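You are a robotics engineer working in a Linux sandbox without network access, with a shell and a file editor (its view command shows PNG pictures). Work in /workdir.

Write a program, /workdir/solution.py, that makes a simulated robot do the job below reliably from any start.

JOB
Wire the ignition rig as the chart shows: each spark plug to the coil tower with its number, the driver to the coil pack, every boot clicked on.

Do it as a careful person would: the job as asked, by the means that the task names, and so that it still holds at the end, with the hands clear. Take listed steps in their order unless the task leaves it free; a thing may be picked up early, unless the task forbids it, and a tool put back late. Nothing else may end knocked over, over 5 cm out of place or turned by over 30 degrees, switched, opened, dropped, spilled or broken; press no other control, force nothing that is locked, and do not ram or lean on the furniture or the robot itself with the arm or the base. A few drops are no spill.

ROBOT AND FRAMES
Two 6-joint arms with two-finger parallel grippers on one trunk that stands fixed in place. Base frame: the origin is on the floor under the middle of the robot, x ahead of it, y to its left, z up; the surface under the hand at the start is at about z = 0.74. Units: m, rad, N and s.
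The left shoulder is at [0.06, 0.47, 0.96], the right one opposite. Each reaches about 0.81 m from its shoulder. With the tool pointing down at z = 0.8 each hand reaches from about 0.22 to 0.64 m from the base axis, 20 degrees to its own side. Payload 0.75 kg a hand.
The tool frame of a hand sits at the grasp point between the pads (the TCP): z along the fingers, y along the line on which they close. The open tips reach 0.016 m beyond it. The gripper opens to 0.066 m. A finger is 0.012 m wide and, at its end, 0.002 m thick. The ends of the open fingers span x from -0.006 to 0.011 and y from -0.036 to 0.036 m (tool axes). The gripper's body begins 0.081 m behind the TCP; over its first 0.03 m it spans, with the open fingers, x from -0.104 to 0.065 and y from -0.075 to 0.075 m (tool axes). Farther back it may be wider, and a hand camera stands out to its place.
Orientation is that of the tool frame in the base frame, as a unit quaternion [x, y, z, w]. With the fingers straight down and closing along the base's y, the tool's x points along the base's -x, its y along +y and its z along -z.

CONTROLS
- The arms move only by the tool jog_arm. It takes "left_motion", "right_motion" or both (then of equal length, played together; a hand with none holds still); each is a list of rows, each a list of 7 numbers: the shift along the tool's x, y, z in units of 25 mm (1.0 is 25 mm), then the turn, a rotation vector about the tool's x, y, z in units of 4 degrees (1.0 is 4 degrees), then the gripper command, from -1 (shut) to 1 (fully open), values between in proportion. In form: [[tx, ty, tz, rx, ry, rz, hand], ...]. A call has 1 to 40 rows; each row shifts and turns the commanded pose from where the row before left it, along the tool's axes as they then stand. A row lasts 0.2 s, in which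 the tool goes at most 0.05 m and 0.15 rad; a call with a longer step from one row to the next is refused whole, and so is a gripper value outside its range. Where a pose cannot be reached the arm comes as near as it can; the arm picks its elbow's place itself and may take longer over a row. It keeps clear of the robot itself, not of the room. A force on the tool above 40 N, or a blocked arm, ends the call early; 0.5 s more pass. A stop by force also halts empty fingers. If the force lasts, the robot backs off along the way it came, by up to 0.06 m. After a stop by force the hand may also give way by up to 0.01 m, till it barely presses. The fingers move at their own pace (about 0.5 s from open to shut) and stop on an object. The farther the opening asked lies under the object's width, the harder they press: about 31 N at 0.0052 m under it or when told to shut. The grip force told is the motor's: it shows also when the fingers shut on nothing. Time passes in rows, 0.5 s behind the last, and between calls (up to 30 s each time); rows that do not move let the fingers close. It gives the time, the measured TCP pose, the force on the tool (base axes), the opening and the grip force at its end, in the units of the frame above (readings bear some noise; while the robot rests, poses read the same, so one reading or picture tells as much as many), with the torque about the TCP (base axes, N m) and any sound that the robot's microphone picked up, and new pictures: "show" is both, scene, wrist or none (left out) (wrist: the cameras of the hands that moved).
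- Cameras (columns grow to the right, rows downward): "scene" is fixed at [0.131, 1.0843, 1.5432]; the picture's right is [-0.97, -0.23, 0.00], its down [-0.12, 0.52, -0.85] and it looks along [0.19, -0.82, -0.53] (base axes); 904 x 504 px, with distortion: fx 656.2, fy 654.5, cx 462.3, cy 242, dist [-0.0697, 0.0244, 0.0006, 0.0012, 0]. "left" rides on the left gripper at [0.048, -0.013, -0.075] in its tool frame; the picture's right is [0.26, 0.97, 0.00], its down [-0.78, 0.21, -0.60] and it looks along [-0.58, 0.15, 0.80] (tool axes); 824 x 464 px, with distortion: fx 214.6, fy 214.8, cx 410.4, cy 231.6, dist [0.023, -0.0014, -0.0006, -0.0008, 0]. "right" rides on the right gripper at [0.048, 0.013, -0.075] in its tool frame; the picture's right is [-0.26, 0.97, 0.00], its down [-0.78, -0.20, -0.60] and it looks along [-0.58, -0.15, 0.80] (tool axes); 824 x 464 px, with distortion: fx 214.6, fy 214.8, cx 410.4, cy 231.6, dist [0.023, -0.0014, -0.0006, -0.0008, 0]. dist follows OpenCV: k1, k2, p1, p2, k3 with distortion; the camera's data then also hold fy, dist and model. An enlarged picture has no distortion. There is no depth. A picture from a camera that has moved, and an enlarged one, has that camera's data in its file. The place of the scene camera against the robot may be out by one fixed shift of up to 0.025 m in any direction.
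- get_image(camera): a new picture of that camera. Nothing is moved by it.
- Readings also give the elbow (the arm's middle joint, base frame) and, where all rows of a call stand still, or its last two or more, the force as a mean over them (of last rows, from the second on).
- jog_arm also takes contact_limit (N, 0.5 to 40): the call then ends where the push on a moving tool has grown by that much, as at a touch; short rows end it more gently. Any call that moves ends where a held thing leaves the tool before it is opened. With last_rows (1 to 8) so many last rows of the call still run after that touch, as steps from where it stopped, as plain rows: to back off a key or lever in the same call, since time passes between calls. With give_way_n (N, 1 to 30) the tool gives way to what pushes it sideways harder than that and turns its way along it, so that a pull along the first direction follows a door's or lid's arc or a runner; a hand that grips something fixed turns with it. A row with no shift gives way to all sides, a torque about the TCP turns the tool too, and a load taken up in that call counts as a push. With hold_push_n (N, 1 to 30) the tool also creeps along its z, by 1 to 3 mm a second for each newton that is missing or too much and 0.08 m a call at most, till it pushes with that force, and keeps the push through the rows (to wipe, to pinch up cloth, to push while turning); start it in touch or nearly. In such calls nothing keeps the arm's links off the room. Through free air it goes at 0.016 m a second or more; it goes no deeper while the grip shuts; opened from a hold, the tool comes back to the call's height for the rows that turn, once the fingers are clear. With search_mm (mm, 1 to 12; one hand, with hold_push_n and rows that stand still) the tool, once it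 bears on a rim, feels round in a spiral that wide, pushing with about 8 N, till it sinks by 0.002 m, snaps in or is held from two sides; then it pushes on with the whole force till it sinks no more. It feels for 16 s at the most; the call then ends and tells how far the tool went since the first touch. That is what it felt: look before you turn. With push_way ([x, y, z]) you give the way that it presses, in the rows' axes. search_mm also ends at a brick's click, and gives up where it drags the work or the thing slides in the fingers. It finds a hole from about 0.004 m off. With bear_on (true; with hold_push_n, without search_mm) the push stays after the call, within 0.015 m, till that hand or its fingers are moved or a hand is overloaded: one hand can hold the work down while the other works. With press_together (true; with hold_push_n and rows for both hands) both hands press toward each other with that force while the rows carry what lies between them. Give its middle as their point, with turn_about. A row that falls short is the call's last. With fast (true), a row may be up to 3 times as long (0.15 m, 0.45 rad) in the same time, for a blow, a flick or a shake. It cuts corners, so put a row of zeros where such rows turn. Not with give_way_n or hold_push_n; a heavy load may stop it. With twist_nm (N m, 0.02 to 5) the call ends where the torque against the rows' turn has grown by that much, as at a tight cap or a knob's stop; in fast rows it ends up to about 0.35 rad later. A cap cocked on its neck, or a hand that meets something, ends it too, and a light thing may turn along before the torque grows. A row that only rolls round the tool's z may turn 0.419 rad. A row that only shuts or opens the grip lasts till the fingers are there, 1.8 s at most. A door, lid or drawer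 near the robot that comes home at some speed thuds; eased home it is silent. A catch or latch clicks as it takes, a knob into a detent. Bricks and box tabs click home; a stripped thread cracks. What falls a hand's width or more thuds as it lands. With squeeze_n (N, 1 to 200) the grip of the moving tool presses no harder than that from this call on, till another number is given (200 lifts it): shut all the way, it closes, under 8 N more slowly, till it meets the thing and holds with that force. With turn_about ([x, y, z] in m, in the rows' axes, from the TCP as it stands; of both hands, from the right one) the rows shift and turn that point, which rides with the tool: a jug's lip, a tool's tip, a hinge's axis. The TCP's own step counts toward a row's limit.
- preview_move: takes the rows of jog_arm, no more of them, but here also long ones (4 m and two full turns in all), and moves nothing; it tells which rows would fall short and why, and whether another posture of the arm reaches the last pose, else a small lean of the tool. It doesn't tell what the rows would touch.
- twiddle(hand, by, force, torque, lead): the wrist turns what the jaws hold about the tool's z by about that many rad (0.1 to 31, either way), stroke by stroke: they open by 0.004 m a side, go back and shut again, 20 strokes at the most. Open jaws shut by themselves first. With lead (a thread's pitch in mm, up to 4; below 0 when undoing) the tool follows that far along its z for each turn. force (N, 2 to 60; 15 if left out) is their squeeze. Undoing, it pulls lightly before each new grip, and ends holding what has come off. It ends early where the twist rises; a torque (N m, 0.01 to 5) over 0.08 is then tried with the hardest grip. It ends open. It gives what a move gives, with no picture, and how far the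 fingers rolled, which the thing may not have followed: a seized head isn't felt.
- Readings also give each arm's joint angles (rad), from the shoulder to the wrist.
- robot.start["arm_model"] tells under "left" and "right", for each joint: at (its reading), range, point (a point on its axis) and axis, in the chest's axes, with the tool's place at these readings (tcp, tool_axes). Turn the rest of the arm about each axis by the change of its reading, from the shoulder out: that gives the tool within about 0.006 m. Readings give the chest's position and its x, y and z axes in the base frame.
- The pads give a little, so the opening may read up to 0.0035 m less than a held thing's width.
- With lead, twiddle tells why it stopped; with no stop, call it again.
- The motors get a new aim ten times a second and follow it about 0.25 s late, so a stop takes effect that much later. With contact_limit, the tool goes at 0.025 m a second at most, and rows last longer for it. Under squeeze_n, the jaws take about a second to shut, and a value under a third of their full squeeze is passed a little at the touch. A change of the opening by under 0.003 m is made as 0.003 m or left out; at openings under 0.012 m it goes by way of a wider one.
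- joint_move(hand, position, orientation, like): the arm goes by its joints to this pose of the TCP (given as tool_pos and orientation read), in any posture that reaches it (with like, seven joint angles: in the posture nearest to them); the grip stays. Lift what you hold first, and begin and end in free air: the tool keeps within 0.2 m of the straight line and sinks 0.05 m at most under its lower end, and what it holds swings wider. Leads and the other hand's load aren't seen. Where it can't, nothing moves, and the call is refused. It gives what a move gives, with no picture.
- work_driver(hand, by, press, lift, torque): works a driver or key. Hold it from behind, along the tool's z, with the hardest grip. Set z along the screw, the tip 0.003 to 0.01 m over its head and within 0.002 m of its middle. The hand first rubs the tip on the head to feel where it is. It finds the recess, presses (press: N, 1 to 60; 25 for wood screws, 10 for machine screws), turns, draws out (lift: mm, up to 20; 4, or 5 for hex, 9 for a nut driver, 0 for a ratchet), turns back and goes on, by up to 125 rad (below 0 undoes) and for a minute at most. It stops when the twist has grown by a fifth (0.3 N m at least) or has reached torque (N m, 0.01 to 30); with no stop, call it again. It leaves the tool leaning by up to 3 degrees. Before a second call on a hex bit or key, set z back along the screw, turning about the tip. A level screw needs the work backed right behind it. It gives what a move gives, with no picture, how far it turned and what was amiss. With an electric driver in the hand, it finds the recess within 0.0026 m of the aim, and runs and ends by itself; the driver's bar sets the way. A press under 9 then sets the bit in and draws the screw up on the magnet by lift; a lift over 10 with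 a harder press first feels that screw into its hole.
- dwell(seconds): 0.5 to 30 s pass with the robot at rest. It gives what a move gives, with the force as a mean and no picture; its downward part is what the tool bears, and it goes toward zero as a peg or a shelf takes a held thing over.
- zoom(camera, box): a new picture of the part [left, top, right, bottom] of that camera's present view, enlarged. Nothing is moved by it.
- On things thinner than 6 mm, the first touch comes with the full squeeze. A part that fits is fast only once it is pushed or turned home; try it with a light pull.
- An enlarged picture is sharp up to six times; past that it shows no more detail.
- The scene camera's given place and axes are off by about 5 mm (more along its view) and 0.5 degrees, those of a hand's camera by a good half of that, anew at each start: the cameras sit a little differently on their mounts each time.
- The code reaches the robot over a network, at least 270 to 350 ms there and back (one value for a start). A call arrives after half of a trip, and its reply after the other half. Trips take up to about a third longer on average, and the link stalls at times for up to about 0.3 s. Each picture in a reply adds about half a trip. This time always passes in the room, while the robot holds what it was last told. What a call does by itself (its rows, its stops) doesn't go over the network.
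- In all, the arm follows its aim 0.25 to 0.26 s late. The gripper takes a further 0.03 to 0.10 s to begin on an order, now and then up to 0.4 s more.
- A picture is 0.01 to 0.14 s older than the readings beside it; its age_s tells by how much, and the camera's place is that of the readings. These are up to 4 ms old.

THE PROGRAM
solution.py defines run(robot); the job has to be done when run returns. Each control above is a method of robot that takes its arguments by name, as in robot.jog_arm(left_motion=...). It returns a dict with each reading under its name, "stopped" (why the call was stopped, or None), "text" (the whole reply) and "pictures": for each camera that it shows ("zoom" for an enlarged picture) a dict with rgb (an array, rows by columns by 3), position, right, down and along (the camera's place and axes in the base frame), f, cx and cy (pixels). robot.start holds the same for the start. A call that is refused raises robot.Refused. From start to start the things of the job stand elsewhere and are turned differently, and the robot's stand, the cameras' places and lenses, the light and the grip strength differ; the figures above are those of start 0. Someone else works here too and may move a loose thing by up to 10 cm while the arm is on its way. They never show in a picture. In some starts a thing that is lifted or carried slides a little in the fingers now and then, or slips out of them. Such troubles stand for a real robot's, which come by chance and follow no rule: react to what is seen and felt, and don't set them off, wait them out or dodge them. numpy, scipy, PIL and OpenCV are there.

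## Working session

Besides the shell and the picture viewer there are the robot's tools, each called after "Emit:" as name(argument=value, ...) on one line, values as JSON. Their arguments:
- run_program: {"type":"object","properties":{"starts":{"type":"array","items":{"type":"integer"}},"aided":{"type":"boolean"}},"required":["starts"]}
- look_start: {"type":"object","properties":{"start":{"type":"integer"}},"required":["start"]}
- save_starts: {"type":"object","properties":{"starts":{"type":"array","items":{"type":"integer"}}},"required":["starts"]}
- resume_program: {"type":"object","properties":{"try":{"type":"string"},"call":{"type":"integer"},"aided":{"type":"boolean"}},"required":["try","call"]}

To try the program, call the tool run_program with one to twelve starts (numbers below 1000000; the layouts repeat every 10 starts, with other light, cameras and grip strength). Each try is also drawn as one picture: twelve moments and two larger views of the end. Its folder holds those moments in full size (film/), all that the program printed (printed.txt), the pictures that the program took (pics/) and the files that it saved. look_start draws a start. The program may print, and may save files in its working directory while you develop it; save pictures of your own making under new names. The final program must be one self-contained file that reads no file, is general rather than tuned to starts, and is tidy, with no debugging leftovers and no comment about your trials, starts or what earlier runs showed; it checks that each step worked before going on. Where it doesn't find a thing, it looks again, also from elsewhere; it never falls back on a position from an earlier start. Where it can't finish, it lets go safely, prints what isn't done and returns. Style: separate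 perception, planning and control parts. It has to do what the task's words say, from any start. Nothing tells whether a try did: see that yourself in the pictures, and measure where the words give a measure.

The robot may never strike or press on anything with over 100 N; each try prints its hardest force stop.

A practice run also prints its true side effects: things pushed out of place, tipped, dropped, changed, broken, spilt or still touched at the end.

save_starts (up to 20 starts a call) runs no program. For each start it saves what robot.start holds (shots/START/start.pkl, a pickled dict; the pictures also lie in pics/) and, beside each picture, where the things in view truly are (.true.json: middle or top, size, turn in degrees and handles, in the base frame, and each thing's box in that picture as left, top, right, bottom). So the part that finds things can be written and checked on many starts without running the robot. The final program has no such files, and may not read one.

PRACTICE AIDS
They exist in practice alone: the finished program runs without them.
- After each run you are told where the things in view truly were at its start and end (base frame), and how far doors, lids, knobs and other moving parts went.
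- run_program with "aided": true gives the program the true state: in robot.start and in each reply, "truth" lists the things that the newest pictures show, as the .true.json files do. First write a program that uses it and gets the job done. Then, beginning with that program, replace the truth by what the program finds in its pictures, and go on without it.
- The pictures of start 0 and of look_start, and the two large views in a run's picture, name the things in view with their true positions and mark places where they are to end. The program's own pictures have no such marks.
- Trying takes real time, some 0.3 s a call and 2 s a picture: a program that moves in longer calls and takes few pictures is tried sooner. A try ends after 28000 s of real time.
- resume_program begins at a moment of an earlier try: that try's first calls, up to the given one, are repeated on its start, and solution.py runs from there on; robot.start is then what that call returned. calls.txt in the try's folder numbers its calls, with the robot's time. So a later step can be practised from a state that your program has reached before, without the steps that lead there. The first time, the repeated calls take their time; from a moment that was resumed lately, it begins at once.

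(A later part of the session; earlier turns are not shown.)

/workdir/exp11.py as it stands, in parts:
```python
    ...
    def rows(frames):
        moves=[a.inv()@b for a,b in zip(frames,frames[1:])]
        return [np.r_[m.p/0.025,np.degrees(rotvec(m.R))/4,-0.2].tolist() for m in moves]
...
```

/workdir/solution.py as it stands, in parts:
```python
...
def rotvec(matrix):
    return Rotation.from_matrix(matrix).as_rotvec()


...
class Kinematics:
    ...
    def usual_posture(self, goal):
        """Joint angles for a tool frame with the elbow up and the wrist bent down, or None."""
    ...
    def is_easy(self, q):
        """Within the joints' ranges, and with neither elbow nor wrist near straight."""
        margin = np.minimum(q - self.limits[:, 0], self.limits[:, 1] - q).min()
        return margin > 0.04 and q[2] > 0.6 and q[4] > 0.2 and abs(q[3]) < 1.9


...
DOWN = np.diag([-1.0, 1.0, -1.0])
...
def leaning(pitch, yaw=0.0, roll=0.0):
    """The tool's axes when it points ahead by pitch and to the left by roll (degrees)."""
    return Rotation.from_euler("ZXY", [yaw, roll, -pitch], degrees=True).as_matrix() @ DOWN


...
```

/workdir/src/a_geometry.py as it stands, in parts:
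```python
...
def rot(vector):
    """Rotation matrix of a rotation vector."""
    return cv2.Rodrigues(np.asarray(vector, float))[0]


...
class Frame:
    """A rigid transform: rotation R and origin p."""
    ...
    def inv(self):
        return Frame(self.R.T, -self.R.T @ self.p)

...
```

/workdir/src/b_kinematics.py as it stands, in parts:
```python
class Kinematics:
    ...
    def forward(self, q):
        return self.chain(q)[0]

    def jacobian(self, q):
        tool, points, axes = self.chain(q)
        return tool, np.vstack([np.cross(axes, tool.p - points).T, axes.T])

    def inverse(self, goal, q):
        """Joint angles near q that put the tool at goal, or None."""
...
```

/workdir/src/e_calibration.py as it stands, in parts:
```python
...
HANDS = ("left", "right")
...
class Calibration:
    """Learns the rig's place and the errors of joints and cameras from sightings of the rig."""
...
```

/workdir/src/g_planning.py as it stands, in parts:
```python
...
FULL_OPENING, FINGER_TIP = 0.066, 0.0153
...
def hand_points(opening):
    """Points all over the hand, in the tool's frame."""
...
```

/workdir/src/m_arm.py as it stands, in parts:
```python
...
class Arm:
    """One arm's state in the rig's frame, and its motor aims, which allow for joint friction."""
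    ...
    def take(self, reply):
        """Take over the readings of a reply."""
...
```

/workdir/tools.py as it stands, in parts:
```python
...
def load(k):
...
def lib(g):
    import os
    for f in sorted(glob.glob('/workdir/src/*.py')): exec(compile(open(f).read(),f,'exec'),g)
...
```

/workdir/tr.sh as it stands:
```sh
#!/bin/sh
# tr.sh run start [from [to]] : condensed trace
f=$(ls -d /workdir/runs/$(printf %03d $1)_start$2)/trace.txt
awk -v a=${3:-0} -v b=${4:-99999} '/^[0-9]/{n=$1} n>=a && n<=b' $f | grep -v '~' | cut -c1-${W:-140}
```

View /workdir/view/a.jpg

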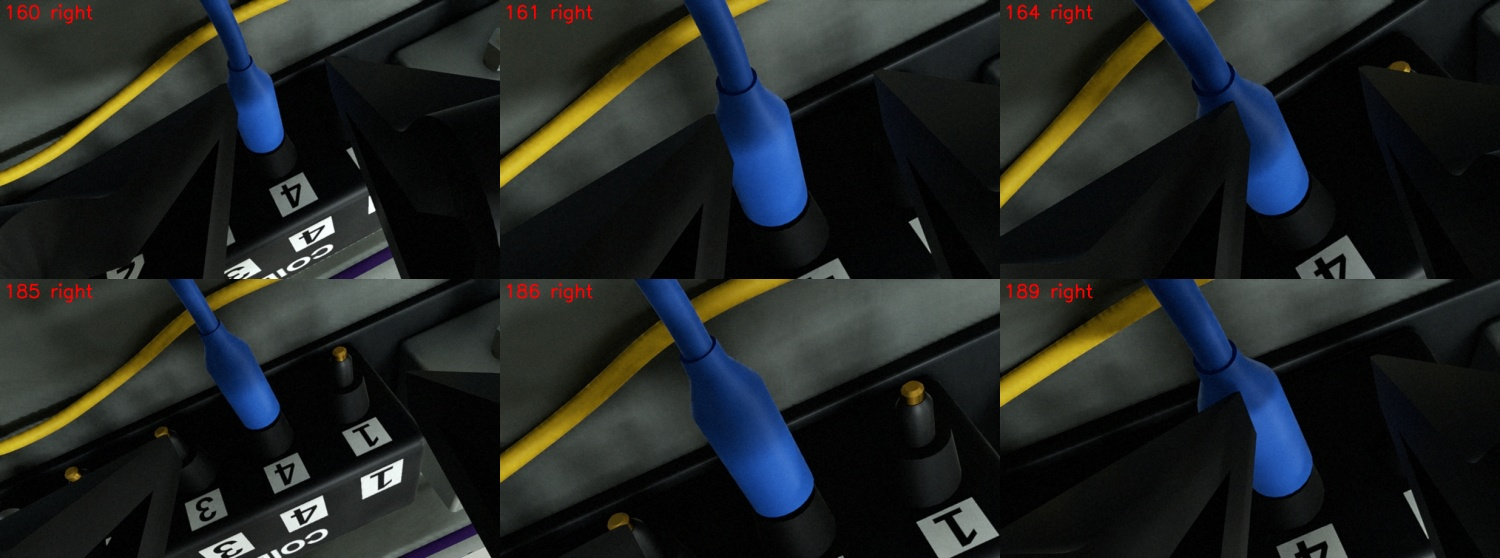

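```bash
cd /workdir && cat > t24.py <<'E'
from tools import *
L=load('10:24')
for n in (143,144,145,146):
    r=L[n][3]; print(n,np.round(L[n][2]['right_motion'],3),[l for l in r['text'].split('\n') if not l.startswith(('left','chest','right_g','right_elb','right_or'))])
print([t for t in L[161][3]['truth']][:3])
L=load('10:23')
for n,name,kw,r in L:
    if r.get('stopped'): print(n,[l for l in r['text'].split('\n') if not l.startswith(('left','chest','right_g','right_elb','right_or'))])
E
python t24.py; grep -h 'PUSH' runs/010_*/trace.txt | awk '{print $3,$4,$6,$8,$10,$12,$14}' | sort -n | awk '{printf "%s | ", $0; if (NR%4==0) print ""}'; echo; grep -c BIGLAG runs/010_*/trace.txt
```

```text
143 [[ 0.01 -0.16  0.12  0.1   0.03  0.02 -1.  ]] ['time_s: 231.4', 'right_tool_pos: [0.5366, -0.0107, 0.7964]', 'right_wrist_force: [-19.2, -7.7, 8.5]', 'right_torque: [-0.15, 0.24, 0.04]', 'right_joint angles: [0.791, 1.019, 0.0, 0.866, -0.113, 0.794, 0.89]', "right joints allow a turn about the tool's z of: [2.094, -3.84]"]
144 [[-0.14 -0.04 -0.02 -0.01 -0.07  0.06 -1.  ]] ['time_s: 232.5', 'right_tool_pos: [0.537, -0.0105, 0.7963]', 'right_wrist_force: [-33.0, -20.4, 6.8]', 'right_torque: [0.19, -0.37, 0.03]', 'right_joint angles: [0.791, 1.021, 0.0, 0.86, -0.113, 0.798, 0.89]', "right joints allow a turn about the tool's z of: [2.094, -3.84]"]
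145 [[ 0.03 -0.18  0.13  0.11  0.06  0.05 -1.  ]] ['time_s: 234.1', 'right_tool_pos: [0.5366, -0.0112, 0.7967]', 'right_wrist_force: [-8.4, -7.1, 0.8]', 'right_torque: [-0.02, -0.02, 0.01]', 'right_joint angles: [0.791, 1.021, 0.0, 0.859, -0.112, 0.805, 0.89]', "right joints allow a turn about the tool's z of: [2.094, -3.84]"]
146 [[-0.12 -0.03 -0.02 -0.04 -0.09  0.06 -1.  ]] ['time_s: 235.2', 'right_tool_pos: [0.5366, -0.0111, 0.7966]', 'right_wrist_force: [0.1, 4.0, 3.5]', 'right_torque: [-0.31, 0.19, 0.01]', 'right_joint angles: [0.791, 1.021, 0.0, 0.859, -0.112, 0.803, 0.888]', "right joints allow a turn about the tool's z of: [2.094, -3.84]"]
[{'name': 'blue lead', 'centre': [0.313, -0.002, 0.745], 'corners': [[0.316, -0.253, 0.749], [0.31, 0.251, 0.749], [0.31, 0.251, 0.749], [0.316, -0.253, 0.749]], 'top_z': 0.75}, {'name': 'blue lead boot', 'centre': [0.31, 0.272, 0.749], 'size': [0.019, 0.019, 0.046], 'yaw': 1.0, 'tilt': 90, 'foot_top_z': [0.74, 0.759]}, {'name': 'blue lead boot', 'centre': [0.316, -0.274, 0.749], 'size': [0.019, 0.019, 0.046], 'yaw': -179.0, 'tilt': 90, 'foot_top_z': [0.74, 0.759]}]
534 ['time_s: 745.3', 'right_tool_pos: [0.4789, 0.0446, 0.8032]', 'right_wrist_force: [1.5, 1.9, 1.6]', 'right_torque: [0.3, -0.15, -0.05]', 'right_joint angles: [0.948, 0.948, 0.0, 1.037, -0.361, 0.595, 1.234]', "right joints allow a turn about the tool's z of: [1.745, -4.189]", 'stops so far: 1, the hardest at 40 N', 'stopped in row 1 (right hand): the force on the tool passed its limit at 40 N (the readings are from after the stop); the commanded pose is now the measured one']
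0 click 13 16.5 15 36 1.3 | 0 click 13 17.2 17 32 1.0 | 0 click 14 15.3 15 32 0.8 | 0 click 16 18.9 21 34 0.8 | 
0 click 18 17.0 16 34 1.0 | 1 click 14 17.9 18 34 2.1 | 1 click 15 17.1 18 32 1.4 | 1 click 15 17.6 16 34 0.9 | 
1 click 16 17.1 15 38 1.6 | 1 click 16 17.3 19 33 1.4 | 1 click 23 17.8 14 35 1.6 | 2 click 15 17.2 16 34 1.0 | 
2 click 15 17.3 17 34 0.9 | 2 click 16 16.4 17 34 1.3 | 2 click 16 17.9 16 34 1.8 | 2 click 17 17.7 15 36 1.7 | 
2 click 17 18.2 19 35 1.9 | 2 click 21 16.9 18 36 1.5 | 3 click 14 17.0 17 32 0.7 | 3 click 17 16.3 17 35 1.3 | 
3 click 17 18.5 17 34 1.7 | 3 click 18 15.5 18 36 1.1 | 3 click 18 17.8 21 38 1.3 | 3 click 18 18.4 18 33 1.3 | 
3 click 20 16.8 15 35 1.4 | 3 click 21 15.1 17 39 1.8 | 4 NOCLICK 14 14.4 17 38 1.0 | 4 NOCLICK 29 14.7 28 40 3.6 | 
4 click 12 15.1 14 35 1.2 | 4 click 12 16.8 12 37 1.5 | 4 click 14 15.2 17 38 1.4 | 4 click 22 17.0 25 38 2.8 | 
5 click 10 15.0 11 31 0.8 | 5 click 13 14.3 15 35 0.9 | 5 click 13 16.0 13 34 1.1 | 5 click 14 15.3 16 33 1.3 | 
5 click 14 16.1 16 37 1.3 | 5 click 14 16.3 15 32 2.1 | 5 click 16 14.2 18 35 1.3 | 5 click 22 14.2 23 39 1.3 | 
6 click 10 15.2 12 30 1.0 | 6 click 10 15.5 13 29 1.1 | 6 click 12 14.8 16 31 1.2 | 6 click 13 13.8 16 30 0.8 | 
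6 click 14 14.9 16 34 0.9 | 6 click 14 15.6 15 34 1.5 | 6 click 16 15.1 18 31 1.1 | 7 NOCLICK 3 4.0 9 20 0.6 | 
7 click 11 15.1 14 31 1.0 | 7 click 11 16.7 14 32 1.2 | 7 click 12 13.7 16 30 1.5 | 7 click 12 14.5 16 36 0.7 | 
7 click 13 14.9 13 33 0.8 | 7 click 14 14.9 15 33 2.1 | 8 click 10 15.5 14 28 1.2 | 8 click 12 17.2 17 29 1.2 | 
8 click 15 17.5 18 35 0.8 | 8 click 16 17.3 15 31 1.2 | 8 click 20 17.1 19 34 1.8 | 9 NOCLICK 1 1.6 5 2 3.6 | 
9 NOCLICK 2 4.2 10 7 2.4 | 9 click 11 16.1 17 29 1.0 | 9 click 11 16.3 15 28 1.2 | 9 click 12 16.7 15 29 0.9 | 
9 click 16 16.8 21 34 1.4 | 9 click 17 16.6 24 31 1.0 | 
runs/010_start20/trace.txt:9
runs/010_start22/trace.txt:0
runs/010_start23/trace.txt:4
runs/010_start24/trace.txt:3
runs/010_start25/trace.txt:98
runs/010_start26/trace.txt:0
runs/010_start27/trace.txt:0
runs/010_start28/trace.txt:0
runs/010_start29/trace.txt:0
```

```bash
cd /workdir
cat > t25.py <<'E'
from tools import *
lib(globals())
out={}
for s in (20,22,23,24,25,26,27,29):
    L=load(f'10:{s}'); st=L[0][3]; cal=Calibration(st)
    class Lk: start=st
    for h in HANDS:
        arm=Arm(Lk,h,cal); k=arm.kinematics; C=k.forward(arm.q); rows=[]
        for n,name,kw,r in L[1:]:
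            if name!='jog_arm' or h+'_motion' not in kw: continue
            for m in kw[h+'_motion']: C=C@Frame(rot(np.radians(np.array(m[3:6])*4)),np.array(m[:3])*.025)
            arm.take(r)
            if r['stopped']: C=k.forward(arm.q)
            aim=k.inverse(C,arm.q)
            if aim is None: continue
            tau=-k.jacobian(arm.q)[1].T@np.r_[r[h+'_wrist_force'],r[h+'_torque']]
            rows.append(np.r_[n,arm.q,aim-arm.q,tau])
        D=np.array(rows); out[s,h]=D; d=D[D[:,0]<135]
        res=[]; 
        for j in range(6):
            a=np.polyfit(d[:,7+j],d[:,13+j],1); e=(d[:,13+j]-a[1])/a[0]-d[:,7+j]; res.append(f'{a[0]:4.0f},{a[1]:5.2f},{e.std()*1e3:3.1f}')
        print(s,h[0],' | '.join(res))
pickle.dump(out,open('lag.pkl','wb'))
E
python t25.py
```

```text
20 l  137, 0.30,6.6 |   62,-0.90,33.4 |  300,-2.26,7.1 |   56, 0.15,10.1 |   21,-1.61,99.1 |    2,-0.00,31.0
20 r  134, 0.20,5.8 |   26,-0.59,54.8 |  279,-1.27,9.6 |   53,-0.03,8.2 |   89,-0.92,19.6 |    1, 0.01,55.7
22 l  137, 0.06,6.3 |   10,-0.66,132.3 |  382,-1.72,6.2 |   60, 0.07,6.5 |  124,-1.22,16.1 |    1,-0.02,50.2
22 r  100, 0.14,8.7 |    5,-0.45,247.3 |  354,-1.22,6.8 |   24,-0.09,16.2 |  100,-0.89,21.8 |   -1, 0.01,99.6
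23 l  124, 0.13,5.9 |   40,-0.66,37.3 |  298,-1.43,8.4 |   59,-0.22,8.5 |  119,-0.88,15.9 |    1,-0.02,45.0
23 r  137, 0.35,6.2 |    6,-0.44,230.5 |  274,-2.07,8.2 |   43,-0.00,8.4 |   80,-1.16,25.1 |    0,-0.01,248.1
24 l  135, 0.11,5.1 |   48,-0.52,33.2 |  401,-2.76,5.2 |   50, 0.18,10.1 |  111,-0.83,16.5 |    1,-0.03,58.4
24 r   12, 0.25,62.4 |    9,-0.93,213.3 |  273,-2.73,10.9 |    2,-0.07,103.1 |   61,-1.46,42.2 |   -1, 0.00,37.6
25 l  104,-0.03,7.2 |   27,-0.41,53.6 |  321,-0.48,6.2 |   60, 0.38,6.7 |   90,-1.07,20.4 |    2,-0.03,41.8
25 r  134, 0.21,6.5 |   25,-0.64,57.4 |  314,-2.48,8.5 |   55, 0.25,6.8 |  145,-0.80,14.0 |    3, 0.01,21.5
26 l  133, 0.15,7.1 |   12,-0.72,127.6 |  327,-0.60,6.3 |   51,-0.13,8.6 |  121,-1.31,16.6 |    2,-0.02,34.9
26 r  128,-0.03,6.3 |   33,-0.54,36.5 |  144,-2.43,21.2 |   38, 0.17,7.3 |  123,-0.52,12.9 |   -1, 0.00,41.4
27 l  147,-0.06,5.5 |   17,-0.43,78.4 |  299,-1.99,9.3 |   62, 0.36,5.6 |  142,-0.79,12.9 |    2,-0.01,41.6
27 r   19, 0.19,37.9 |   59, 0.06,24.9 |  309,-1.35,6.7 |   -5,-0.13,56.0 |   80,-0.70,23.6 |    1, 0.00,56.1
29 l  125, 0.20,6.1 |   31,-0.31,48.9 |  302,-1.21,6.6 |   60, 0.17,8.2 |  108,-1.01,16.0 |    2,-0.04,26.1
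29 r  142, 0.05,6.0 |   22,-0.82,61.2 |  229,-1.78,11.2 |   41,-0.02,10.3 |  110,-0.99,17.8 |    1, 0.01,50.1
```

```bash
cd /workdir && cat > t26.py <<'E'
from tools import *
D=pickle.load(open('lag.pkl','rb'))
np.set_printoptions(precision=1,suppress=True,linewidth=200,formatter={'float':lambda v:f'{v:5.1f}'})
for key,lo,hi in (((24,'right'),129,147),((23,'right'),500,536)):
    d=D[key]
    for a,b in zip(d,d[1:]):
        if lo<=b[0]<=hi: print(int(b[0]),(b[1:6]-a[1:6])*1e3,b[7:12]*1e3,b[13:18])
E
python t26.py; awk '/^[0-9]/{n=$1} n>=496 && n<=536' runs/010_start23/trace.txt | cut -c1-90 | sed 's/send -> //'
```

```text
129 [ -6.0  19.6 -40.3  13.6  26.0] [ -6.0   5.8  -4.2   3.9  -2.6] [  0.4  -2.2  -5.6  -0.1  -3.6]
130 [ -6.7  15.9 -30.7   7.7  13.9] [ -6.3   5.0  -4.8   4.9  -1.2] [  0.6  -2.4  -5.7  -0.0  -3.7]
131 [ -5.8  14.9 -32.6   6.7  15.8] [ -6.1   1.5   2.8   4.6  -4.1] [  0.4  -2.3  -5.8  -0.1  -3.8]
132 [ -5.1   5.6  -8.2   3.3   2.6] [ -5.0   3.6  -2.5   5.7   0.4] [  0.6  -2.8  -5.9  -0.1  -3.8]
133 [ -2.3   9.8 -17.8   2.1   7.5] [ -6.0   3.2  -5.8   8.8   4.6] [ -0.0  -2.6  -5.9  -0.1  -3.9]
134 [ -5.3  15.1 -37.8  11.3  27.4] [ -4.8  -2.6   9.6   2.9  -9.7] [ -0.1  -2.2  -5.7  -0.1  -4.0]
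135 [ -2.1   1.4  -2.4   0.9   0.2] [ -7.0  -3.1   8.0  -0.3 -13.8] [ -0.3  -2.5  -5.8  -0.2  -4.0]
136 [ -2.2   1.2  -3.1   8.3  -1.8] [ -9.1  -1.7   3.8 -10.5 -13.7] [ -0.9  -0.8  -3.3  -0.2  -2.7]
137 [ -0.1   0.8  -1.2  -0.2  -0.5] [-12.4   0.0  -2.2 -15.7 -13.5] [ -1.7  -2.3  -5.5  -0.6  -4.0]
138 [  0.0   4.4  -7.6  -3.9   1.8] [-15.5  -3.1   0.9 -17.4 -16.4] [ -1.9  -3.7  -7.5  -0.7  -5.0]
139 [ -0.0   1.8   0.3  -6.4  -5.8] [-19.9  -1.8  -8.5 -13.5  -8.7] [ -3.3  -1.6  -3.9  -0.9  -2.9]
140 [ -0.4   7.6 -14.8  -0.5  10.1] [-24.4  -5.6  -5.8 -12.1 -12.8] [ -2.5  -4.4  -9.1  -0.8  -6.1]
141 [ -0.6   0.6  -1.7   1.7   2.0] [-29.2   3.8   1.7 -12.0 -11.8] [ -4.3   1.8  -1.8  -0.8  -2.2]
142 [ -1.0   2.2  -5.2   4.7   4.6] [-32.6   1.3   3.1 -16.5 -16.2] [ -4.3  -2.0  -7.2  -1.0  -5.3]
143 [ -0.6  -0.2   0.3  -0.2  -1.6] [-36.1   5.5   6.6 -18.0 -16.2] [ -5.2   2.2  -2.2  -1.2  -2.8]
144 [ -0.0   2.9  -5.8  -0.3   4.2] [-40.3   3.2   7.2 -18.9 -19.9] [ -5.5  -1.3  -7.2  -1.2  -5.6]
145 [ -0.3  -0.7  -1.3   0.6   6.9] [-44.4   7.9  13.8 -20.4 -28.0] [ -0.5  -1.3  -2.7  -0.2  -1.9]
146 [ -0.2   0.1   0.5   1.1  -1.4] [-47.9   6.3  13.7 -23.3 -32.2] [ -1.9   2.4   1.7  -0.2   0.5]
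147 [ -0.7   0.9  -1.5   3.0  -0.1] [-50.9   3.9  15.1 -28.5 -37.1] [ -1.7   0.4  -2.3  -0.3  -2.1]
500 [  0.4  -0.7   1.8  -2.6  -0.9] [-99.2   0.7   6.7 -38.6  -5.6] [-12.1  -1.4  -5.1  -3.2  -3.1]
501 [  0.1   0.6  -1.1  -0.4   0.5] [-103.9   2.2   9.8 -36.8  -5.3] [-14.8   3.5   2.0  -3.1   1.4]
502 [ -0.2  -0.7   1.0   0.7  -0.3] [-108.5   0.6   5.3 -35.8  -4.2] [-13.6  -2.2  -6.5  -3.5  -4.0]
503 [ -0.3   1.4  -3.1   2.1   1.8] [-112.7   5.0  13.3 -36.7  -5.3] [-16.0   5.0   4.1  -3.0   2.9]
504 [  0.1  -0.4   1.5  -1.0  -1.3] [-117.4   2.9   9.1 -35.1  -3.8] [-15.4   2.2  -0.5  -3.2   0.0]
505 [ -0.4  -0.1  -0.0   0.9   0.0] [-121.5   0.3   6.2 -35.2  -3.3] [-17.0   4.1   1.5  -3.2   0.8]
506 [  0.8  -1.6   2.0  -0.0  -4.2] [ -3.5 -14.5  10.6  -4.8  -2.9] [ -1.9   1.7   3.4  -0.3   2.8]
508 [  0.6  -1.8   5.1  -4.2  -4.9] [ -3.2 -14.6   7.2  -0.5  -2.4] [ -1.4   2.1   3.3   0.1   2.2]
509 [ -0.4   0.4   5.0  -1.0  -2.3] [ -2.8 -14.9   2.2   0.5  -0.1] [ -1.3   2.1   4.0   0.1   2.9]
510 [ 18.1 -116.1 132.8 -10.8   1.4] [  6.0 -44.8  19.1  -6.7  -4.8] [ -1.1  -0.0   4.5   0.2   4.2]
513 [ 15.9  44.3 -95.3 -89.2  60.4] [  4.6   3.8   9.4 -15.6  -7.9] [  2.7  -2.4  -5.8  -0.4  -4.5]
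514 [  0.9  27.4 -11.0 -10.1  -8.4] [  4.0   4.1   8.8 -12.8 -14.7] [  1.7  -0.6  -3.4  -0.2  -3.3]
516 [  0.3  19.1  -6.7 -12.2 -10.6] [  4.3   3.4   5.3  -8.1 -10.3] [  2.0  -1.8  -5.4  -0.4  -4.6]
517 [  4.9  15.4  -9.0  -7.0  -1.2] [ -0.3   4.5   2.2  -3.8 -15.3] [  2.6  -1.9  -5.4  -0.4  -4.6]
518 [ -8.6  26.3 -34.5   8.8  -2.3] [ -2.7  -6.4  24.9 -10.9 -17.9] [  1.7  -1.5  -5.2  -0.3  -4.5]
519 [  6.8   2.7  -0.4  -2.6  -0.2] [  2.1 -47.9  38.8 -10.7 -17.8] [ -1.8   0.6   4.6   0.2   4.4]
520 [  1.2  -3.2  10.4  -5.0  -1.5] [  0.8 -44.6  28.4  -5.6 -16.3] [ -1.7   3.2   6.1   0.5   4.3]
522 [-29.1 -56.3 104.9  78.9 -120.9] [ -5.6 -42.5  28.6  -0.1 -30.7] [ -2.4   2.2   4.5   0.2   3.0]
523 [-19.2 -34.7  70.6  50.8 -89.0] [ -8.0 -37.7  18.1  -2.9 -24.0] [ -2.6   2.3   4.4   0.1   2.7]
524 [ -8.3 -15.5  34.1  20.8 -44.1] [-12.8 -36.3  11.8   2.0 -22.0] [ -2.9   1.7   4.1  -0.0   2.5]
525 [ -5.6  -5.2  10.8  20.6 -16.7] [-16.4 -38.5  14.0  -2.5 -27.8] [ -4.1   1.9   4.2  -0.2   2.6]
526 [ -2.8  -4.9  11.5   7.1 -15.8] [-20.6 -38.1   9.7  -2.1 -26.7] [ -4.6   1.4   3.9  -0.4   2.5]
527 [ -4.9  -5.1  11.7  17.0 -17.5] [-21.3 -35.7   0.4 -15.0 -16.9] [ -4.8   1.6   3.9  -0.4   2.4]
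528 [ -0.5  -0.5   1.2   2.2  -2.4] [-24.4 -35.2  -4.4 -20.4 -14.1] [ -5.2  -0.6   0.9  -0.8   0.9]
529 [ -0.4  -0.9   1.1   2.2   0.1] [-27.3 -34.2  -9.3 -26.9 -12.9] [ -3.7  -6.4  -8.3  -1.2  -3.8]
530 [ -0.3   0.1  -1.6   1.9   3.4] [-30.0 -34.0 -11.6 -34.2 -15.1] [ -3.9  -6.8  -8.4  -1.7  -3.7]
531 [  0.7   0.1  -0.2  -5.5   0.6] [-33.6 -33.8 -14.7 -35.1 -16.0] [ -4.9  -6.6  -7.9  -1.8  -3.3]
532 [  0.2   0.5  -3.2  -0.6   5.1] [-37.3 -33.7 -15.6 -37.9 -21.4] [ -4.9 -10.0 -12.8  -2.0  -5.9]
533 [  0.2   1.1  -1.4  -1.0  -0.0] [-41.2 -12.4  -5.9 -39.7 -23.7] [ -6.0  -2.7  -4.9  -1.7  -2.7]
534 [ -2.1   5.2  -8.9   0.3  -0.1] [  0.0   0.0   0.0   0.0   0.0] [  0.0   1.8   1.6   0.0   0.8]
535 [  0.3  -2.3   5.9  -6.2  -5.8] [ -1.1 -17.1   9.8  -0.6  -2.2] [ -1.1   3.0   6.2   0.2   3.5]
496    ~ [14.3 -0.2 -3.5] [0.2 0.1] [-33.  -16.1   1.7] [-81.2  -8.1   6.  -42.7  
497    ~ [14.4 -0.3 -3.6] [0.3 0.2] [-28.2  -5.8   4. ] [-85.5  -0.9  10.1 -41.5  
498    ~ [14.3 -0.3 -3.5] [0.6 0.2] [-33.5 -13.5   1.9] [-90.   -2.8   6.7 -41.7  
499    ~ [14.5 -0.2 -3.6] [0.6 0.2] [-14.6  18.    9.1] [-94.2   2.2  12.  -41.6  
500    ~ [14.5 -0.4 -3.5] [0.4 0.2] [-31.8 -11.1   4. ] [-99.2   0.7   6.7 -38.6  
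501    ~ [14.6 -0.3 -3.5] [0.4 0.3] [-17.8  13.5   5.6] [-103.9    2.2    9.8  -36
502    ~ [14.5 -0.4 -3.4] [0.3 0.2] [-37.1 -14.2   4.1] [-108.5    0.6    5.3  -35
503    ~ [14.6 -0.3 -3.5] [0.2 0.1] [-14.6  20.5   6.1] [-112.7    5.    13.3  -36
504    ~ [14.6 -0.3 -3.6] [0.5 0.2] [-25.9   4.1   5.5] [-117.4    2.9    9.1  -35
505    ~ [14.7 -0.3 -3.6] [0.6 0.2] [-23.5  11.7   7.7] [-121.5    0.3    6.2  -35
506    ~ [14.4  0.6 -3. ] [0.5 0.3] [ 6.8 12.9 -1.1] [ -3.5 -14.5  10.6  -4.8  -2.
506    PUSH 4 NOCLICK steps 29 depth 14.7 push 28 reading 40 off 3.6 q [ 1.   1.   0.8 -0.
507    feel_and_see_held -> True <b [-14.5  -0.1  14.1] [-55   0  17] 0.74> w=0.0167
510    see_post right 4
511     sight_rig -> True [ 0.3  0.3 -0.4  0.  -1.6 -0.5] 13
512    see_post -> <b [11.  -0.2  1.3] [57 -2  3] 0.87>
512    grasp right <b [11.  -0.2  1.3] [57 -2  3] 0.87> .. []
512     choose_grip -> [G(30,8,0.0,16,0) 1.2358]
515     look_at_boot -> [<b [11.4  0.1  0.5] [57 -2  3] 0.99> ]
520    grasp -> True
521    feel_and_see_held -> True <b [-17.2  -0.9  16.6] [-51  -2  27] 0.78> w=0.0167
521    seating_roll -> 20
522    ~ [11.5  0.1 -0.1] [-2.   2.3] [ 8.5 17.5 -0.7] [ -5.6 -42.5  28.6  -0.1 -3
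523    ~ [11.6  0.1 -0.3] [-0.8  1.1] [ 7.3 16.4 -0.1] [ -8.  -37.7  18.1  -2.9 -2
524    ~ [11.6 -0.1 -0.4] [-0.4  0.7] [ 6.7 16.2 -0.8] [-12.8 -36.3  11.8   2.  -2
525    ~ [11.8 -0.2 -0.7] [-0.4  0.2] [ 5.  17.1 -0.4] [-16.4 -38.5  14.   -2.5 -2
526    ~ [11.8 -0.2 -0.7] [-0.3  0.1] [ 4.4 17.5 -1.2] [-20.6 -38.1   9.7  -2.1 -2
527    ~ [11.9 -0.2 -0.9] [ 0.3 -0.1] [ 3.8 17.3 -0.6] [-21.3 -35.7   0.4 -15.  -1
528    ~ [12.  -0.1 -0.9] [ 0.4 -0.1] [-1.9 11.  -1.9] [-24.4 -35.2  -4.4 -20.4 -1
529    ~ [11.8 -0.4 -0.8] [ 0.3 -0.2] [-19.6 -16.   -4.2] [-27.3 -34.2  -9.3 -26.9
530    ~ [11.9 -0.7 -0.7] [ 0.1 -0.3] [-19.4 -15.   -5. ] [-30.  -34.  -11.6 -34.2
531    ~ [12.  -0.8 -0.5] [-0.1 -0.2] [-19.2 -12.4  -5.1] [-33.6 -33.8 -14.7 -35.1
532    ~ [12.2 -0.9 -0.1] [-0.1 -0.2] [-28.7 -24.5  -6.7] [-37.3 -33.7 -15.6 -37.9
533    ~ [12.4 -0.7 -0.3] [-0.  -0.2] [-17.8  -7.    0.7] [-41.2 -12.4  -5.9 -39.7
534    ~ [14.4 -0.1 -0.3] [-0.1 -0. ] [1.5 1.9 1.6] [0. 0. 0. 0. 0. 0.] 0.0 stoppe
535    ~ [14.4 -0.3 -0.1] [0.2 0.3] [13.1 19.7 -0.6] [ -1.1 -17.1   9.8  -0.6  -2.
535    PUSH 4 NOCLICK steps 14 depth 14.4 push 17 reading 38 off 1.0 q [ 0.9  0.9  1.  -0.
536    feel_and_see_held -> True <b [-17.1  -0.5  16.3] [-51  -1  26] 0.70> w=0.0166
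```

```bash
cd /workdir && cat > t27.py <<'E'
from tools import *
lib(globals())
D=pickle.load(open('lag.pkl','rb'))
for s in (22,26,29):
  L=load(f'10:{s}'); cal=Calibration(L[0][3])
  for h in HANDS:
    d=D[s,h]; k=cal.kinematics[h]
    for mode in ('pinv6','first3','full'):
        A=[];B=[]
        for row in d:
            n=int(row[0]); q=row[1:7]; lag=row[7:13]; J=k.jacobian(q)[1]; F=np.array(L[n][3][h+'_wrist_force'])
            if mode=='pinv6': M=-np.linalg.pinv(J[:3].T)
            elif mode=='first3': M=np.c_[-np.linalg.inv(J[:3,:3].T),np.zeros((3,3))]
            else: M=-np.linalg.inv(J.T)[:3]
            A.append(np.c_[M[:,:5]*lag[:5],M[:,:5],M[:,1]*np.sin(q[1]),M[:,1]*np.sin(q[1]+q[2]),M[:,2]*np.sin(q[1]+q[2])]); B.append(F)
        A=np.vstack(A);B=np.concatenate(B); x=np.linalg.lstsq(A,B,rcond=None)[0]
        print(s,h,mode,x.round(1),(A@x-B).std().round(2),B.std().round(2))
E
python t27.py
```

```text
22 left pinv6 [117.3  95.7 344.8 144.2 231.5   0.4  -3.1  -2.8  -1.4  -3.4   1.7   1.3   4.2] 3.14 9.39
22 left first3 [120.   59.8 221.8  -0.    0.   -0.   -3.2  -4.1   0.    0.    3.4   1.9   3.1] 4.33 9.39
22 left full [152.9  86.3 161.2 -20.4 -70.7  -0.5  -3.   -1.    0.7  -0.1   5.7   2.3   1. ] 3.21 9.39
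22 right pinv6 [146.5  91.7 324.2  33.6 274.1   1.2  -2.1   1.5  -2.5  -4.6   2.   -0.5   0.8] 3.74 8.41
22 right first3 [105.7  85.8 184.5  -0.    0.    0.3  -3.5  -0.    0.    0.    4.6   1.5  -1.3] 4.69 8.41
22 right full [139.8 108.7 145.2 -10.8 -79.    0.2  -3.2   1.    0.7   0.2   6.3   1.9  -0.6] 3.44 8.41
26 left pinv6 [103.8  86.2 379.3 151.6 155.5   0.2  -1.8   1.7  -0.4  -3.7   1.8  -0.8  -0.1] 3.06 10.43
26 left first3 [117.8  70.  263.1  -0.   -0.    0.3   0.4  -1.9   0.    0.    1.6  -2.    1. ] 3.8 10.43
26 left full [158.4  94.6 189.7   3.1 -38.1   0.3  -1.   -0.7   0.2  -1.2   3.6  -0.6   0. ] 3.3 10.43
26 right pinv6 [140.5 105.4 319.2  72.9 237.9   0.6  -2.9   1.5  -1.6  -3.    1.9   0.1  -1.6] 3.96 8.51
26 right first3 [123.2 108.  140.9  -0.   -0.   -0.   -4.    2.2   0.    0.    3.5   2.   -5.2] 4.88 8.51
26 right full [102.4 125.4  82.1 -37.  -82.3  -0.2  -3.8   1.1  -0.1  -0.5   3.4   3.2  -2.1] 4.03 8.51
29 left pinv6 [ 87.7  89.2 300.  225.7 141.1   0.6  -0.5   1.1  -0.8  -1.9   1.2  -0.9  -1.9] 3.05 9.13
29 left first3 [117.3  72.2 214.2   0.   -0.    0.    0.1  -1.5   0.    0.    1.   -1.   -0.1] 4.08 9.13
29 left full [158.8 105.4 152.1  -4.4 -52.   -0.2  -2.3  -0.5   0.4  -0.9   3.9   1.8  -0.6] 3.58 9.13
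29 right pinv6 [123.5 103.3 269.5 123.  294.2   0.2  -6.    2.1  -0.2  -4.9   1.9   2.2  -0.5] 4.17 8.07
29 right first3 [127.   97.4  43.8   0.   -0.    0.4  -6.4  -0.5   0.    0.    3.7   4.6  -2.1] 5.6 8.07
29 right full [ 137.   101.3   55.8  -63.4 -123.1    0.2   -3.3    2.1   -0.1   -1.4    4.1    1.7   -3.8] 4.42 8.07
```

```bash
cd /workdir && grep -h 'see_post ->' runs/010_*/trace.txt runs/009*/trace.txt | sed 's/.*<. \[ *//; s/\].*//' | awk '{k=sprintf("%d",($2+1000.5+4)/10); a[k]=a[k]" "$1; y[k]=$2} END{for(k in a) print y[k],":",a[k]}' | sort -n; grep -n 'NOCLICK' runs/010_*/trace.txt | cut -c1-80; grep -h -B9 -A4 'PUSH [79] NOCLICK' runs/010_*/trace.txt | cut -c1-140 | sed 's/send -> //'
```

```text
-299.7 :  15.9 15.3 15.5 15.7 16. 15.
-173.8 :  15.7 14.4 14.7 15.4 16. 14.8
-125.7 :  14.7 13.9 13.8 14. 15. 14. 14.5
-84.1 :  14.7 13.6 14.2 14.7 14.6 14.9 14.2 14.4
-42.3 :  14.9 15.1 14.8 12. 12.8 12.9 13. 13. 13.1 13.1 14.4 14.8 14.2 15.2 14.1
-0.3 :  14.8 11. 13.4 14.4 14.5 14. 13.9
99.9 :  14.3 14.1 14.5 15.3 15.2 15.2 14.5 13.9 14. 14.5 15.2
169.7 :  14.2 15.1 13.9 14.5 14.1 14.1 14.6 13.8
239.7 :  13.7 14.8 14.1 15.3 15. 14.6 15.4
309.8 :  14.4 15.5 15.1 15.4 15.2 15.8
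runs/010_start23/trace.txt:449:506    PUSH 4 NOCLICK steps 29 depth 14.7 push 28
runs/010_start23/trace.txt:474:535    PUSH 4 NOCLICK steps 14 depth 14.4 push 17
runs/010_start26/trace.txt:301:346    PUSH 7 NOCLICK steps 3 depth 4.0 push 9 re
runs/010_start27/trace.txt:523:608    PUSH 9 NOCLICK steps 2 depth 4.2 push 10 r
runs/010_start27/trace.txt:529:622    PUSH 9 NOCLICK steps 1 depth 1.6 push 5 re
330  finish_lead 7 1
330   seat right 7
330    seating_roll -> 5
332    feel_and_see_held -> True <b [-14.5   0.5  17.6] [-50   0  28] 0.87> w=0.0177
336    sight_rig -> True [-2.1 -0.2  0.5 -9.9 -1.1  5.7] 13
337    feel_and_see_held -> True <b [-14.7   0.4  17.9] [-50   0  28] 0.77> w=0.0177
344    ~ [ 3.5 -0.1 -0.4] [-0.  -0.4] [-16.  -11.5   3.8] [ -6.1   9.3   4.8 -22.4 -13.3  17.6] 7.4 None
345    ~ [ 4.   0.1 -0.2] [-0.1 -0.3] [-10.1  -3.2   4.6] [ -9.3   9.2   2.9 -27.5 -15.6  16.8] 9.3 None
346    ~ [5.4 0.4 0.3] [-0.  0.] [2.1 2.4 0.9] [ 1.4 -3.2  8.5 -1.2  0.2  3.1] -0.1 None
346    PUSH 7 NOCLICK steps 3 depth 4.0 push 9 reading 20 off 0.6 q [ 0.8  0.8  1.3 -0.5  0.7  1.1]
347    feel_and_see_held -> True <b [-14.6   0.4  17.4] [-50   0  27] 0.76> w=0.0177
348    seating_roll -> 5
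352    sight_rig -> True [-0.7 -0.5  0.4 -7.4  0.   3.3] 13
353    feel_and_see_held -> True <b [-15.2   0.4  17. ] [-51   0  25] 0.76> w=0.0177
--
591    grasp -> True
592    feel_and_see_held -> True <y [-18.    1.2  19.7] [-50   0  28] 0.82> w=0.0208
592   seat right 9
592    seating_roll -> -20
595    feel_and_see_held -> True <y [-18.1   1.1  19.2] [-50   0  29] 0.75> w=0.0205
599    sight_rig -> True [ 1.   0.   0.2 -3.6 -2.1 -0.2] 17
600    feel_and_see_held -> True <y [-18.2   1.1  19.1] [-50   0  29] 0.77> w=0.0205
607    ~ [ 4.2 -0.2 -1.9] [-0.4 -0.3] [-6.  -2.   1.7] [ -4.9   1.    3.7 -34.7   3.   15.5] 9.5 None
608    ~ [ 3.4  0.4 -2.4] [-0.8 -0.4] [-2.  -1.4  0.2] [ -1.9  -8.4   7.1 -18.6   0.7   8. ] 5.2 None
608    PUSH 9 NOCLICK steps 2 depth 4.2 push 10 reading 7 off 2.4 q [ 0.4  0.5  1.9 -0.9  0.6  1.1]
609    feel_and_see_held -> True <y [-18.7   1.   19.5] [-50   0  27] 0.74> w=0.0205
610    seating_roll -> -20
614    sight_rig -> True [ 1.2  0.3  0.2 -1.4 -5.  -0.2] 17
615    feel_and_see_held -> True <y [-18.2   1.1  19.1] [-50   0  28] 0.76> w=0.0205
622    ~ [ 1.   1.9 -3.1] [-1.1 -0.6] [ 1.9  0.3 -1.3] [ -2.4 -10.4   8.1 -18.   -1.    5.9] 5.4 None
622    PUSH 9 NOCLICK steps 1 depth 1.6 push 5 reading 2 off 3.6 q [ 0.4  0.5  1.9 -0.9  0.6  1.1]
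623    feel_and_see_held -> True <y [-18.1   1.1  19. ] [-50   0  29] 0.77> w=0.0205
624    seating_roll -> -25
628    sight_rig -> True [ 0.7  0.2  0.2 -2.  -0.4  1.5] 17
629    feel_and_see_held -> True <y [-18.2   1.1  19.1] [-50   0  28] 0.76> w=0.0205
```

```bash
cd /workdir && W=125 ./tr.sh 10 25 135 500 | grep -v 'choose_grip\|^     \|BIGLAG\|survey\|sight_rig\|see_post\|HEARD\|seating_roll\|follower \[' | awk '$1<170 || $1>290' | head -90
```

```text
138  begin_plug_lead [[0 4] [1 7] [2 6]]
144   take right <b [-320.   -80.8  -40.8] [-42 -39   0] 0.78>
144    grasp right <b [-320.   -80.8  -40.8] [-42 -39   0] 0.78> .. [] 0.0220
147     look_at_boot -> [<b [-320.8  -81.4  -43.2] [-43 -38  -4] 0.89> ]
150     look_at_boot -> [<b [-321.   -81.3  -42.6] [-43 -38  -3] 0.91> ]
155    grasp -> True
155    feel_and_see_held -> False <b [-15.1   0.   16.4] [-52   0  23] 0.91> w=0.0
157    grasp right <b [-322.1  -85.6   47.4] [-41 -40   5] 0.91> .. [G(24,0,0.0,16,0)] 0.0350
159      FAILED a blue boot is no longer where it was
159  recover
163  begin_plug_lead [[0 4] [1 7] [2 6]]
169   take left <b [-161.5  298.3  -40.8] [ 1 57  0] 0.98>
169    grasp left <b [-161.5  298.3  -40.8] [ 1 57  0] 0.98> .. [] 0.0220
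296    follower -> None
301    follower -> <b [-299.5  -67.4  -40.8] [-32 -47   0] 0.91>
301    take right <b [-299.5  -67.4  -40.8] [-32 -47   0] 0.91>
301     grasp right <b [-299.5  -67.4  -40.8] [-32 -47   0] 0.91> .. [] 0.0220
304      look_at_boot -> [<b [-300.1  -68.1  -39.7] [-35 -45  -2] 0.89> ]
307      look_at_boot -> [<b [-299.9  -68.2  -39.5] [-35 -45   0] 0.90> ]
312     grasp -> True
312     feel_and_see_held -> False <b [-15.1   0.   17.6] [-52   0  23] 0.90> w=0.0
314     grasp right <b [-300.1  -71.7   -0.6] [-34 -46   3] 0.90> .. [G(24,8,0.0,16,0)] 0.0350
317       FAILED a blue boot is no longer where it was
317  recover
319   feel_and_see_held -> True <b [-16.4  -0.5  20.8] [-53  -1  23] 0.85> w=0.0178
322  begin_plug_lead [[0 4] [1 7]]
322   take_other_end left
331    follower -> <b [-287.   -40.8  -40.8] [-34 -46   0] 0.84>
331    take right <b [-287.   -40.8  -40.8] [-34 -46   0] 0.84>
331     grasp right <b [-287.   -40.8  -40.8] [-34 -46   0] 0.84> .. [] 0.0220
331     grasp -> False
331     grasp right <b [-287.   -40.8  -40.8] [-34 -46   0] 0.84> .. [] 0.0220
333      look_at_boot -> [<b [-287.5  -41.7  -38.1] [-36 -45   4] 0.81> ]
336      look_at_boot -> [<b [-287.7  -41.9  -37.8] [-36 -45   3] 0.90> ]
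341     grasp -> True
343     grasp right <b [-286.8  -41.4  -19.9] [-36 -45   2] 0.90> .. [G(0,0,180,16,0)] 0.0350
346      look_at_boot -> [<b [-287.2  -41.5  -38.3] [-36 -45   1] 0.84> ]
349      look_at_boot -> [<b [-286.8  -41.3  -38.2] [-36 -45   1] 0.83> ]
354     grasp -> True
354     feel_and_see_held -> False <b [-11.4   0.   15.9] [-52   0  23] 0.83> w=0.0
356     grasp right <b [-284.6  -37.3  -11.4] [-36 -45   0] 0.83> .. [G(0,0,180,16,0) G(24,-8,0.0,12,0)] 0.0350
359      look_at_boot -> [<b [-288.2  -41.8  -40.3] [-36 -45   1] 0.94> ]
362      look_at_boot -> [<b [-286.8  -41.1  -38.3] [-36 -45   2] 0.85> ]
367     grasp -> True
367     feel_and_see_held -> False <b [-11.4   0.   15.9] [-52   0  23] 0.85> w=0.0
369     grasp right <b [-284.7  -36.1  -11.3] [-35 -45   1] 0.85> .. [G(0,0,180,16,0) G(24,-8,0.0,12,0) G(24,-8,0.0,12,0)] 0.
372      look_at_boot -> [<b [-287.8  -41.9  -39.5] [-36 -45   1] 0.94> ]
375      look_at_boot -> [<b [-286.8  -41.3  -38.2] [-36 -45   2] 0.87> ]
380     grasp -> True
380     feel_and_see_held -> False <b [-11.4   0.   15.9] [-52   0  23] 0.87> w=0.0
382     FAILED a blue boot could not be taken
382  recover
384   feel_and_see_held -> True <b [-16.2  -0.3  20.3] [-53   0  22] 0.87> w=0.0178
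388  begin_plug_lead [[0 4] [1 7]]
388   take_other_end left
397    follower -> <b [-275.2  -11.9  -40.8] [-34 -46   0] 0.84>
397    take right <b [-275.2  -11.9  -40.8] [-34 -46   0] 0.84>
397     grasp right <b [-275.2  -11.9  -40.8] [-34 -46   0] 0.84> .. [] 0.0220
397     grasp -> False
397     grasp right <b [-275.2  -11.9  -40.8] [-34 -46   0] 0.84> .. [] 0.0220
399      look_at_boot -> [<b [-274.5  -12.8  -45.9] [-34 -43 -17] 0.72> ]
403      look_at_boot -> [<b [-275.4  -13.7  -36.9] [-35 -45   3] 0.88> ]
409     grasp -> True
411     grasp right <b [-273.7   -9.8  -10. ] [-35 -45   2] 0.88> .. [G(0,0,180,28,0)] 0.0350
411     grasp -> False
411     grasp right <b [-273.7   -9.8  -10. ] [-35 -45   2] 0.88> .. [G(0,0,180,28,0)] 0.0350
414      look_at_boot -> [<b [-274.6  -13.2  -38.4] [-35 -45  -1] 0.73> ]
418      look_at_boot -> [<b [-274.7  -13.5  -36.8] [-35 -45   3] 0.90> ]
423     grasp -> True
425     grasp right <b [-276.1  -10.   -11. ] [-35 -45   2] 0.90> .. [G(0,0,180,28,0) G(0,12,180,16,2)] 0.0350
425     grasp -> False
425     grasp right <b [-276.1  -10.   -11. ] [-35 -45   2] 0.90> .. [G(0,0,180,28,0) G(0,12,180,16,2)] 0.0350
428      look_at_boot -> [<b [-275.1  -13.6  -42.2] [-35 -46   1] 0.90> ]
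431      look_at_boot -> [<b [-274.2  -13.6  -37.7] [-35 -45   4] 0.98> ]
436     grasp -> True
438     grasp right <b [-271.4   -7.7   -7.5] [-35 -46   2] 0.98> .. [G(0,0,180,28,0) G(0,12,180,16,2) G(-18,0,0,34,0)] 0.035
438     grasp -> False
438     grasp right <b [-271.4   -7.7   -7.5] [-35 -46   2] 0.98> .. [G(0,0,180,28,0) G(0,12,180,16,2) G(-18,0,0,34,0)] 0.035
441      look_at_boot -> [<b [-274.2  -12.9  -39.3] [-35 -45   0] 0.91> ]
445      look_at_boot -> [<b [-274.8  -13.1  -37.2] [-35 -45   2] 0.86> ]
450     grasp -> True
452     FAILED a blue boot could not be taken
452  recover
454   feel_and_see_held -> True <b [-16.4  -0.2  20.2] [-53   0  21] 0.85> w=0.0178
457  begin_plug_lead [[0 4] [1 7]]
457   take_other_end left
461    FAILED the left arm does not reach
461  recover
463   feel_and_see_held -> True <b [-16.4  -0.2  20.2] [-53   0  21] 0.86> w=0.0178
465  begin_plug_lead [[0 4] [1 7]]
```

```bash
cd /workdir
cat > exp11.py <<'E'

def run(robot):
    import pickle
    out=[]; rng=np.random.default_rng(0)
    def rows(frames,g):
        moves=[a.inv()@b for a,b in zip(frames,frames[1:])]
        return [np.r_[m.p/0.025,np.degrees(rotvec(m.R))/4,g].tolist() for m in moves]
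    home=Frame(DOWN,(0.36,-0.3,0.95))
    robot.joint_move(hand='left',position=[0.35,0.5,1.0],orientation=[0,1,0,0])
    robot.joint_move(hand='right',position=home.p.tolist(),orientation=[0,1,0,0])
    g=2*0.026/0.066-1; robot.jog_arm(right_motion=[[0]*6+[g]]*4)
    k=Calibration(robot.start).kinematics['right']
    while len(out)<700:
        o=(rng.uniform(-40,40),rng.uniform(-180,180),rng.uniform(-30,30)); y=rng.choice([rng.uniform(-.3,0),rng.uniform(-.6,-.3)]); z=rng.uniform(.745,.775) if len(out)%2 else rng.uniform(.775,.92)
        R=leaning(*o); qs=[k.usual_posture(Frame(R,(x,y,z))) for x in (.31,.2)]
        if any(q is None or not k.is_easy(q) for q in qs): continue
        xs=np.linspace(0.31,0.162,38)
        try: t=robot.preview_move(right_motion=rows([home,Frame(k.forward((qs[0]+k.usual_posture(home))/2).R,(0.34,(y-.3)/2,0.92))]+[Frame(R,(x,y,z)) for x in xs],g))['text']
        except robot.Refused as e: t='REF '+str(e)
        out.append((o,y,z,t))
    pickle.dump(out,open('prev.pkl','wb'))
E
cat src/*.py exp11.py > solution.py
```

```text
(no output)
```

Emit:
run_program(starts=[20], aided=true)

```text
start 20: the program ran to its end; ended at 236 s after 703 calls; force stops 0; side effects: none; picture: runs/012_start20/film.png
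truly, at the start (base frame, m): blue lead middle [0.249, -0.032, 0.745]; blue lead boot middle [0.27, 0.241, 0.749], turned -4.0 degrees; blue lead boot middle [0.228, -0.304, 0.749], turned 175.0 degrees; blue lead middle [0.386, -0.098, 0.745]; blue lead boot middle [0.432, 0.171, 0.75], turned 176.0 degrees; blue lead boot middle [0.351, -0.369, 0.749], turned -6.0 degrees; blue lead middle [0.372, 0.072, 0.745]; blue lead boot middle [0.391, 0.344, 0.749], turned -4.0 degrees; blue lead boot middle [0.353, -0.201, 0.749], turned 176.0 degrees; blue lead middle [0.426, 0.074, 0.745]; blue lead boot middle [0.435, 0.348, 0.749], turned -2.0 degrees; blue lead boot middle [0.413, -0.199, 0.749], turned 171.0 degrees; yellow lead middle [0.445, -0.148, 0.746]; yellow lead boot middle [0.442, 0.015, 0.751], turned -179.0 degrees; yellow lead boot middle [0.45, -0.311, 0.751], turned -179.0 degrees
truly, at the end (base frame, m): blue lead middle [0.249, -0.032, 0.745]; blue lead boot middle [0.27, 0.241, 0.749], turned -4.0 degrees; blue lead boot middle [0.228, -0.304, 0.749], turned 175.0 degrees; blue lead middle [0.386, -0.098, 0.745]; blue lead boot middle [0.432, 0.171, 0.75], turned 176.0 degrees; blue lead boot middle [0.351, -0.369, 0.749], turned -6.0 degrees; blue lead middle [0.372, 0.072, 0.745]; blue lead boot middle [0.391, 0.344, 0.749], turned -4.0 degrees; blue lead boot middle [0.353, -0.201, 0.749], turned 176.0 degrees; blue lead middle [0.426, 0.074, 0.745]; blue lead boot middle [0.435, 0.348, 0.749], turned -2.0 degrees; blue lead boot middle [0.413, -0.199, 0.749], turned 171.0 degrees; yellow lead middle [0.445, -0.148, 0.746]; yellow lead boot middle [0.442, 0.015, 0.751], turned -179.0 degrees; yellow lead boot middle [0.45, -0.311, 0.751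], turned -179.0 degrees
```

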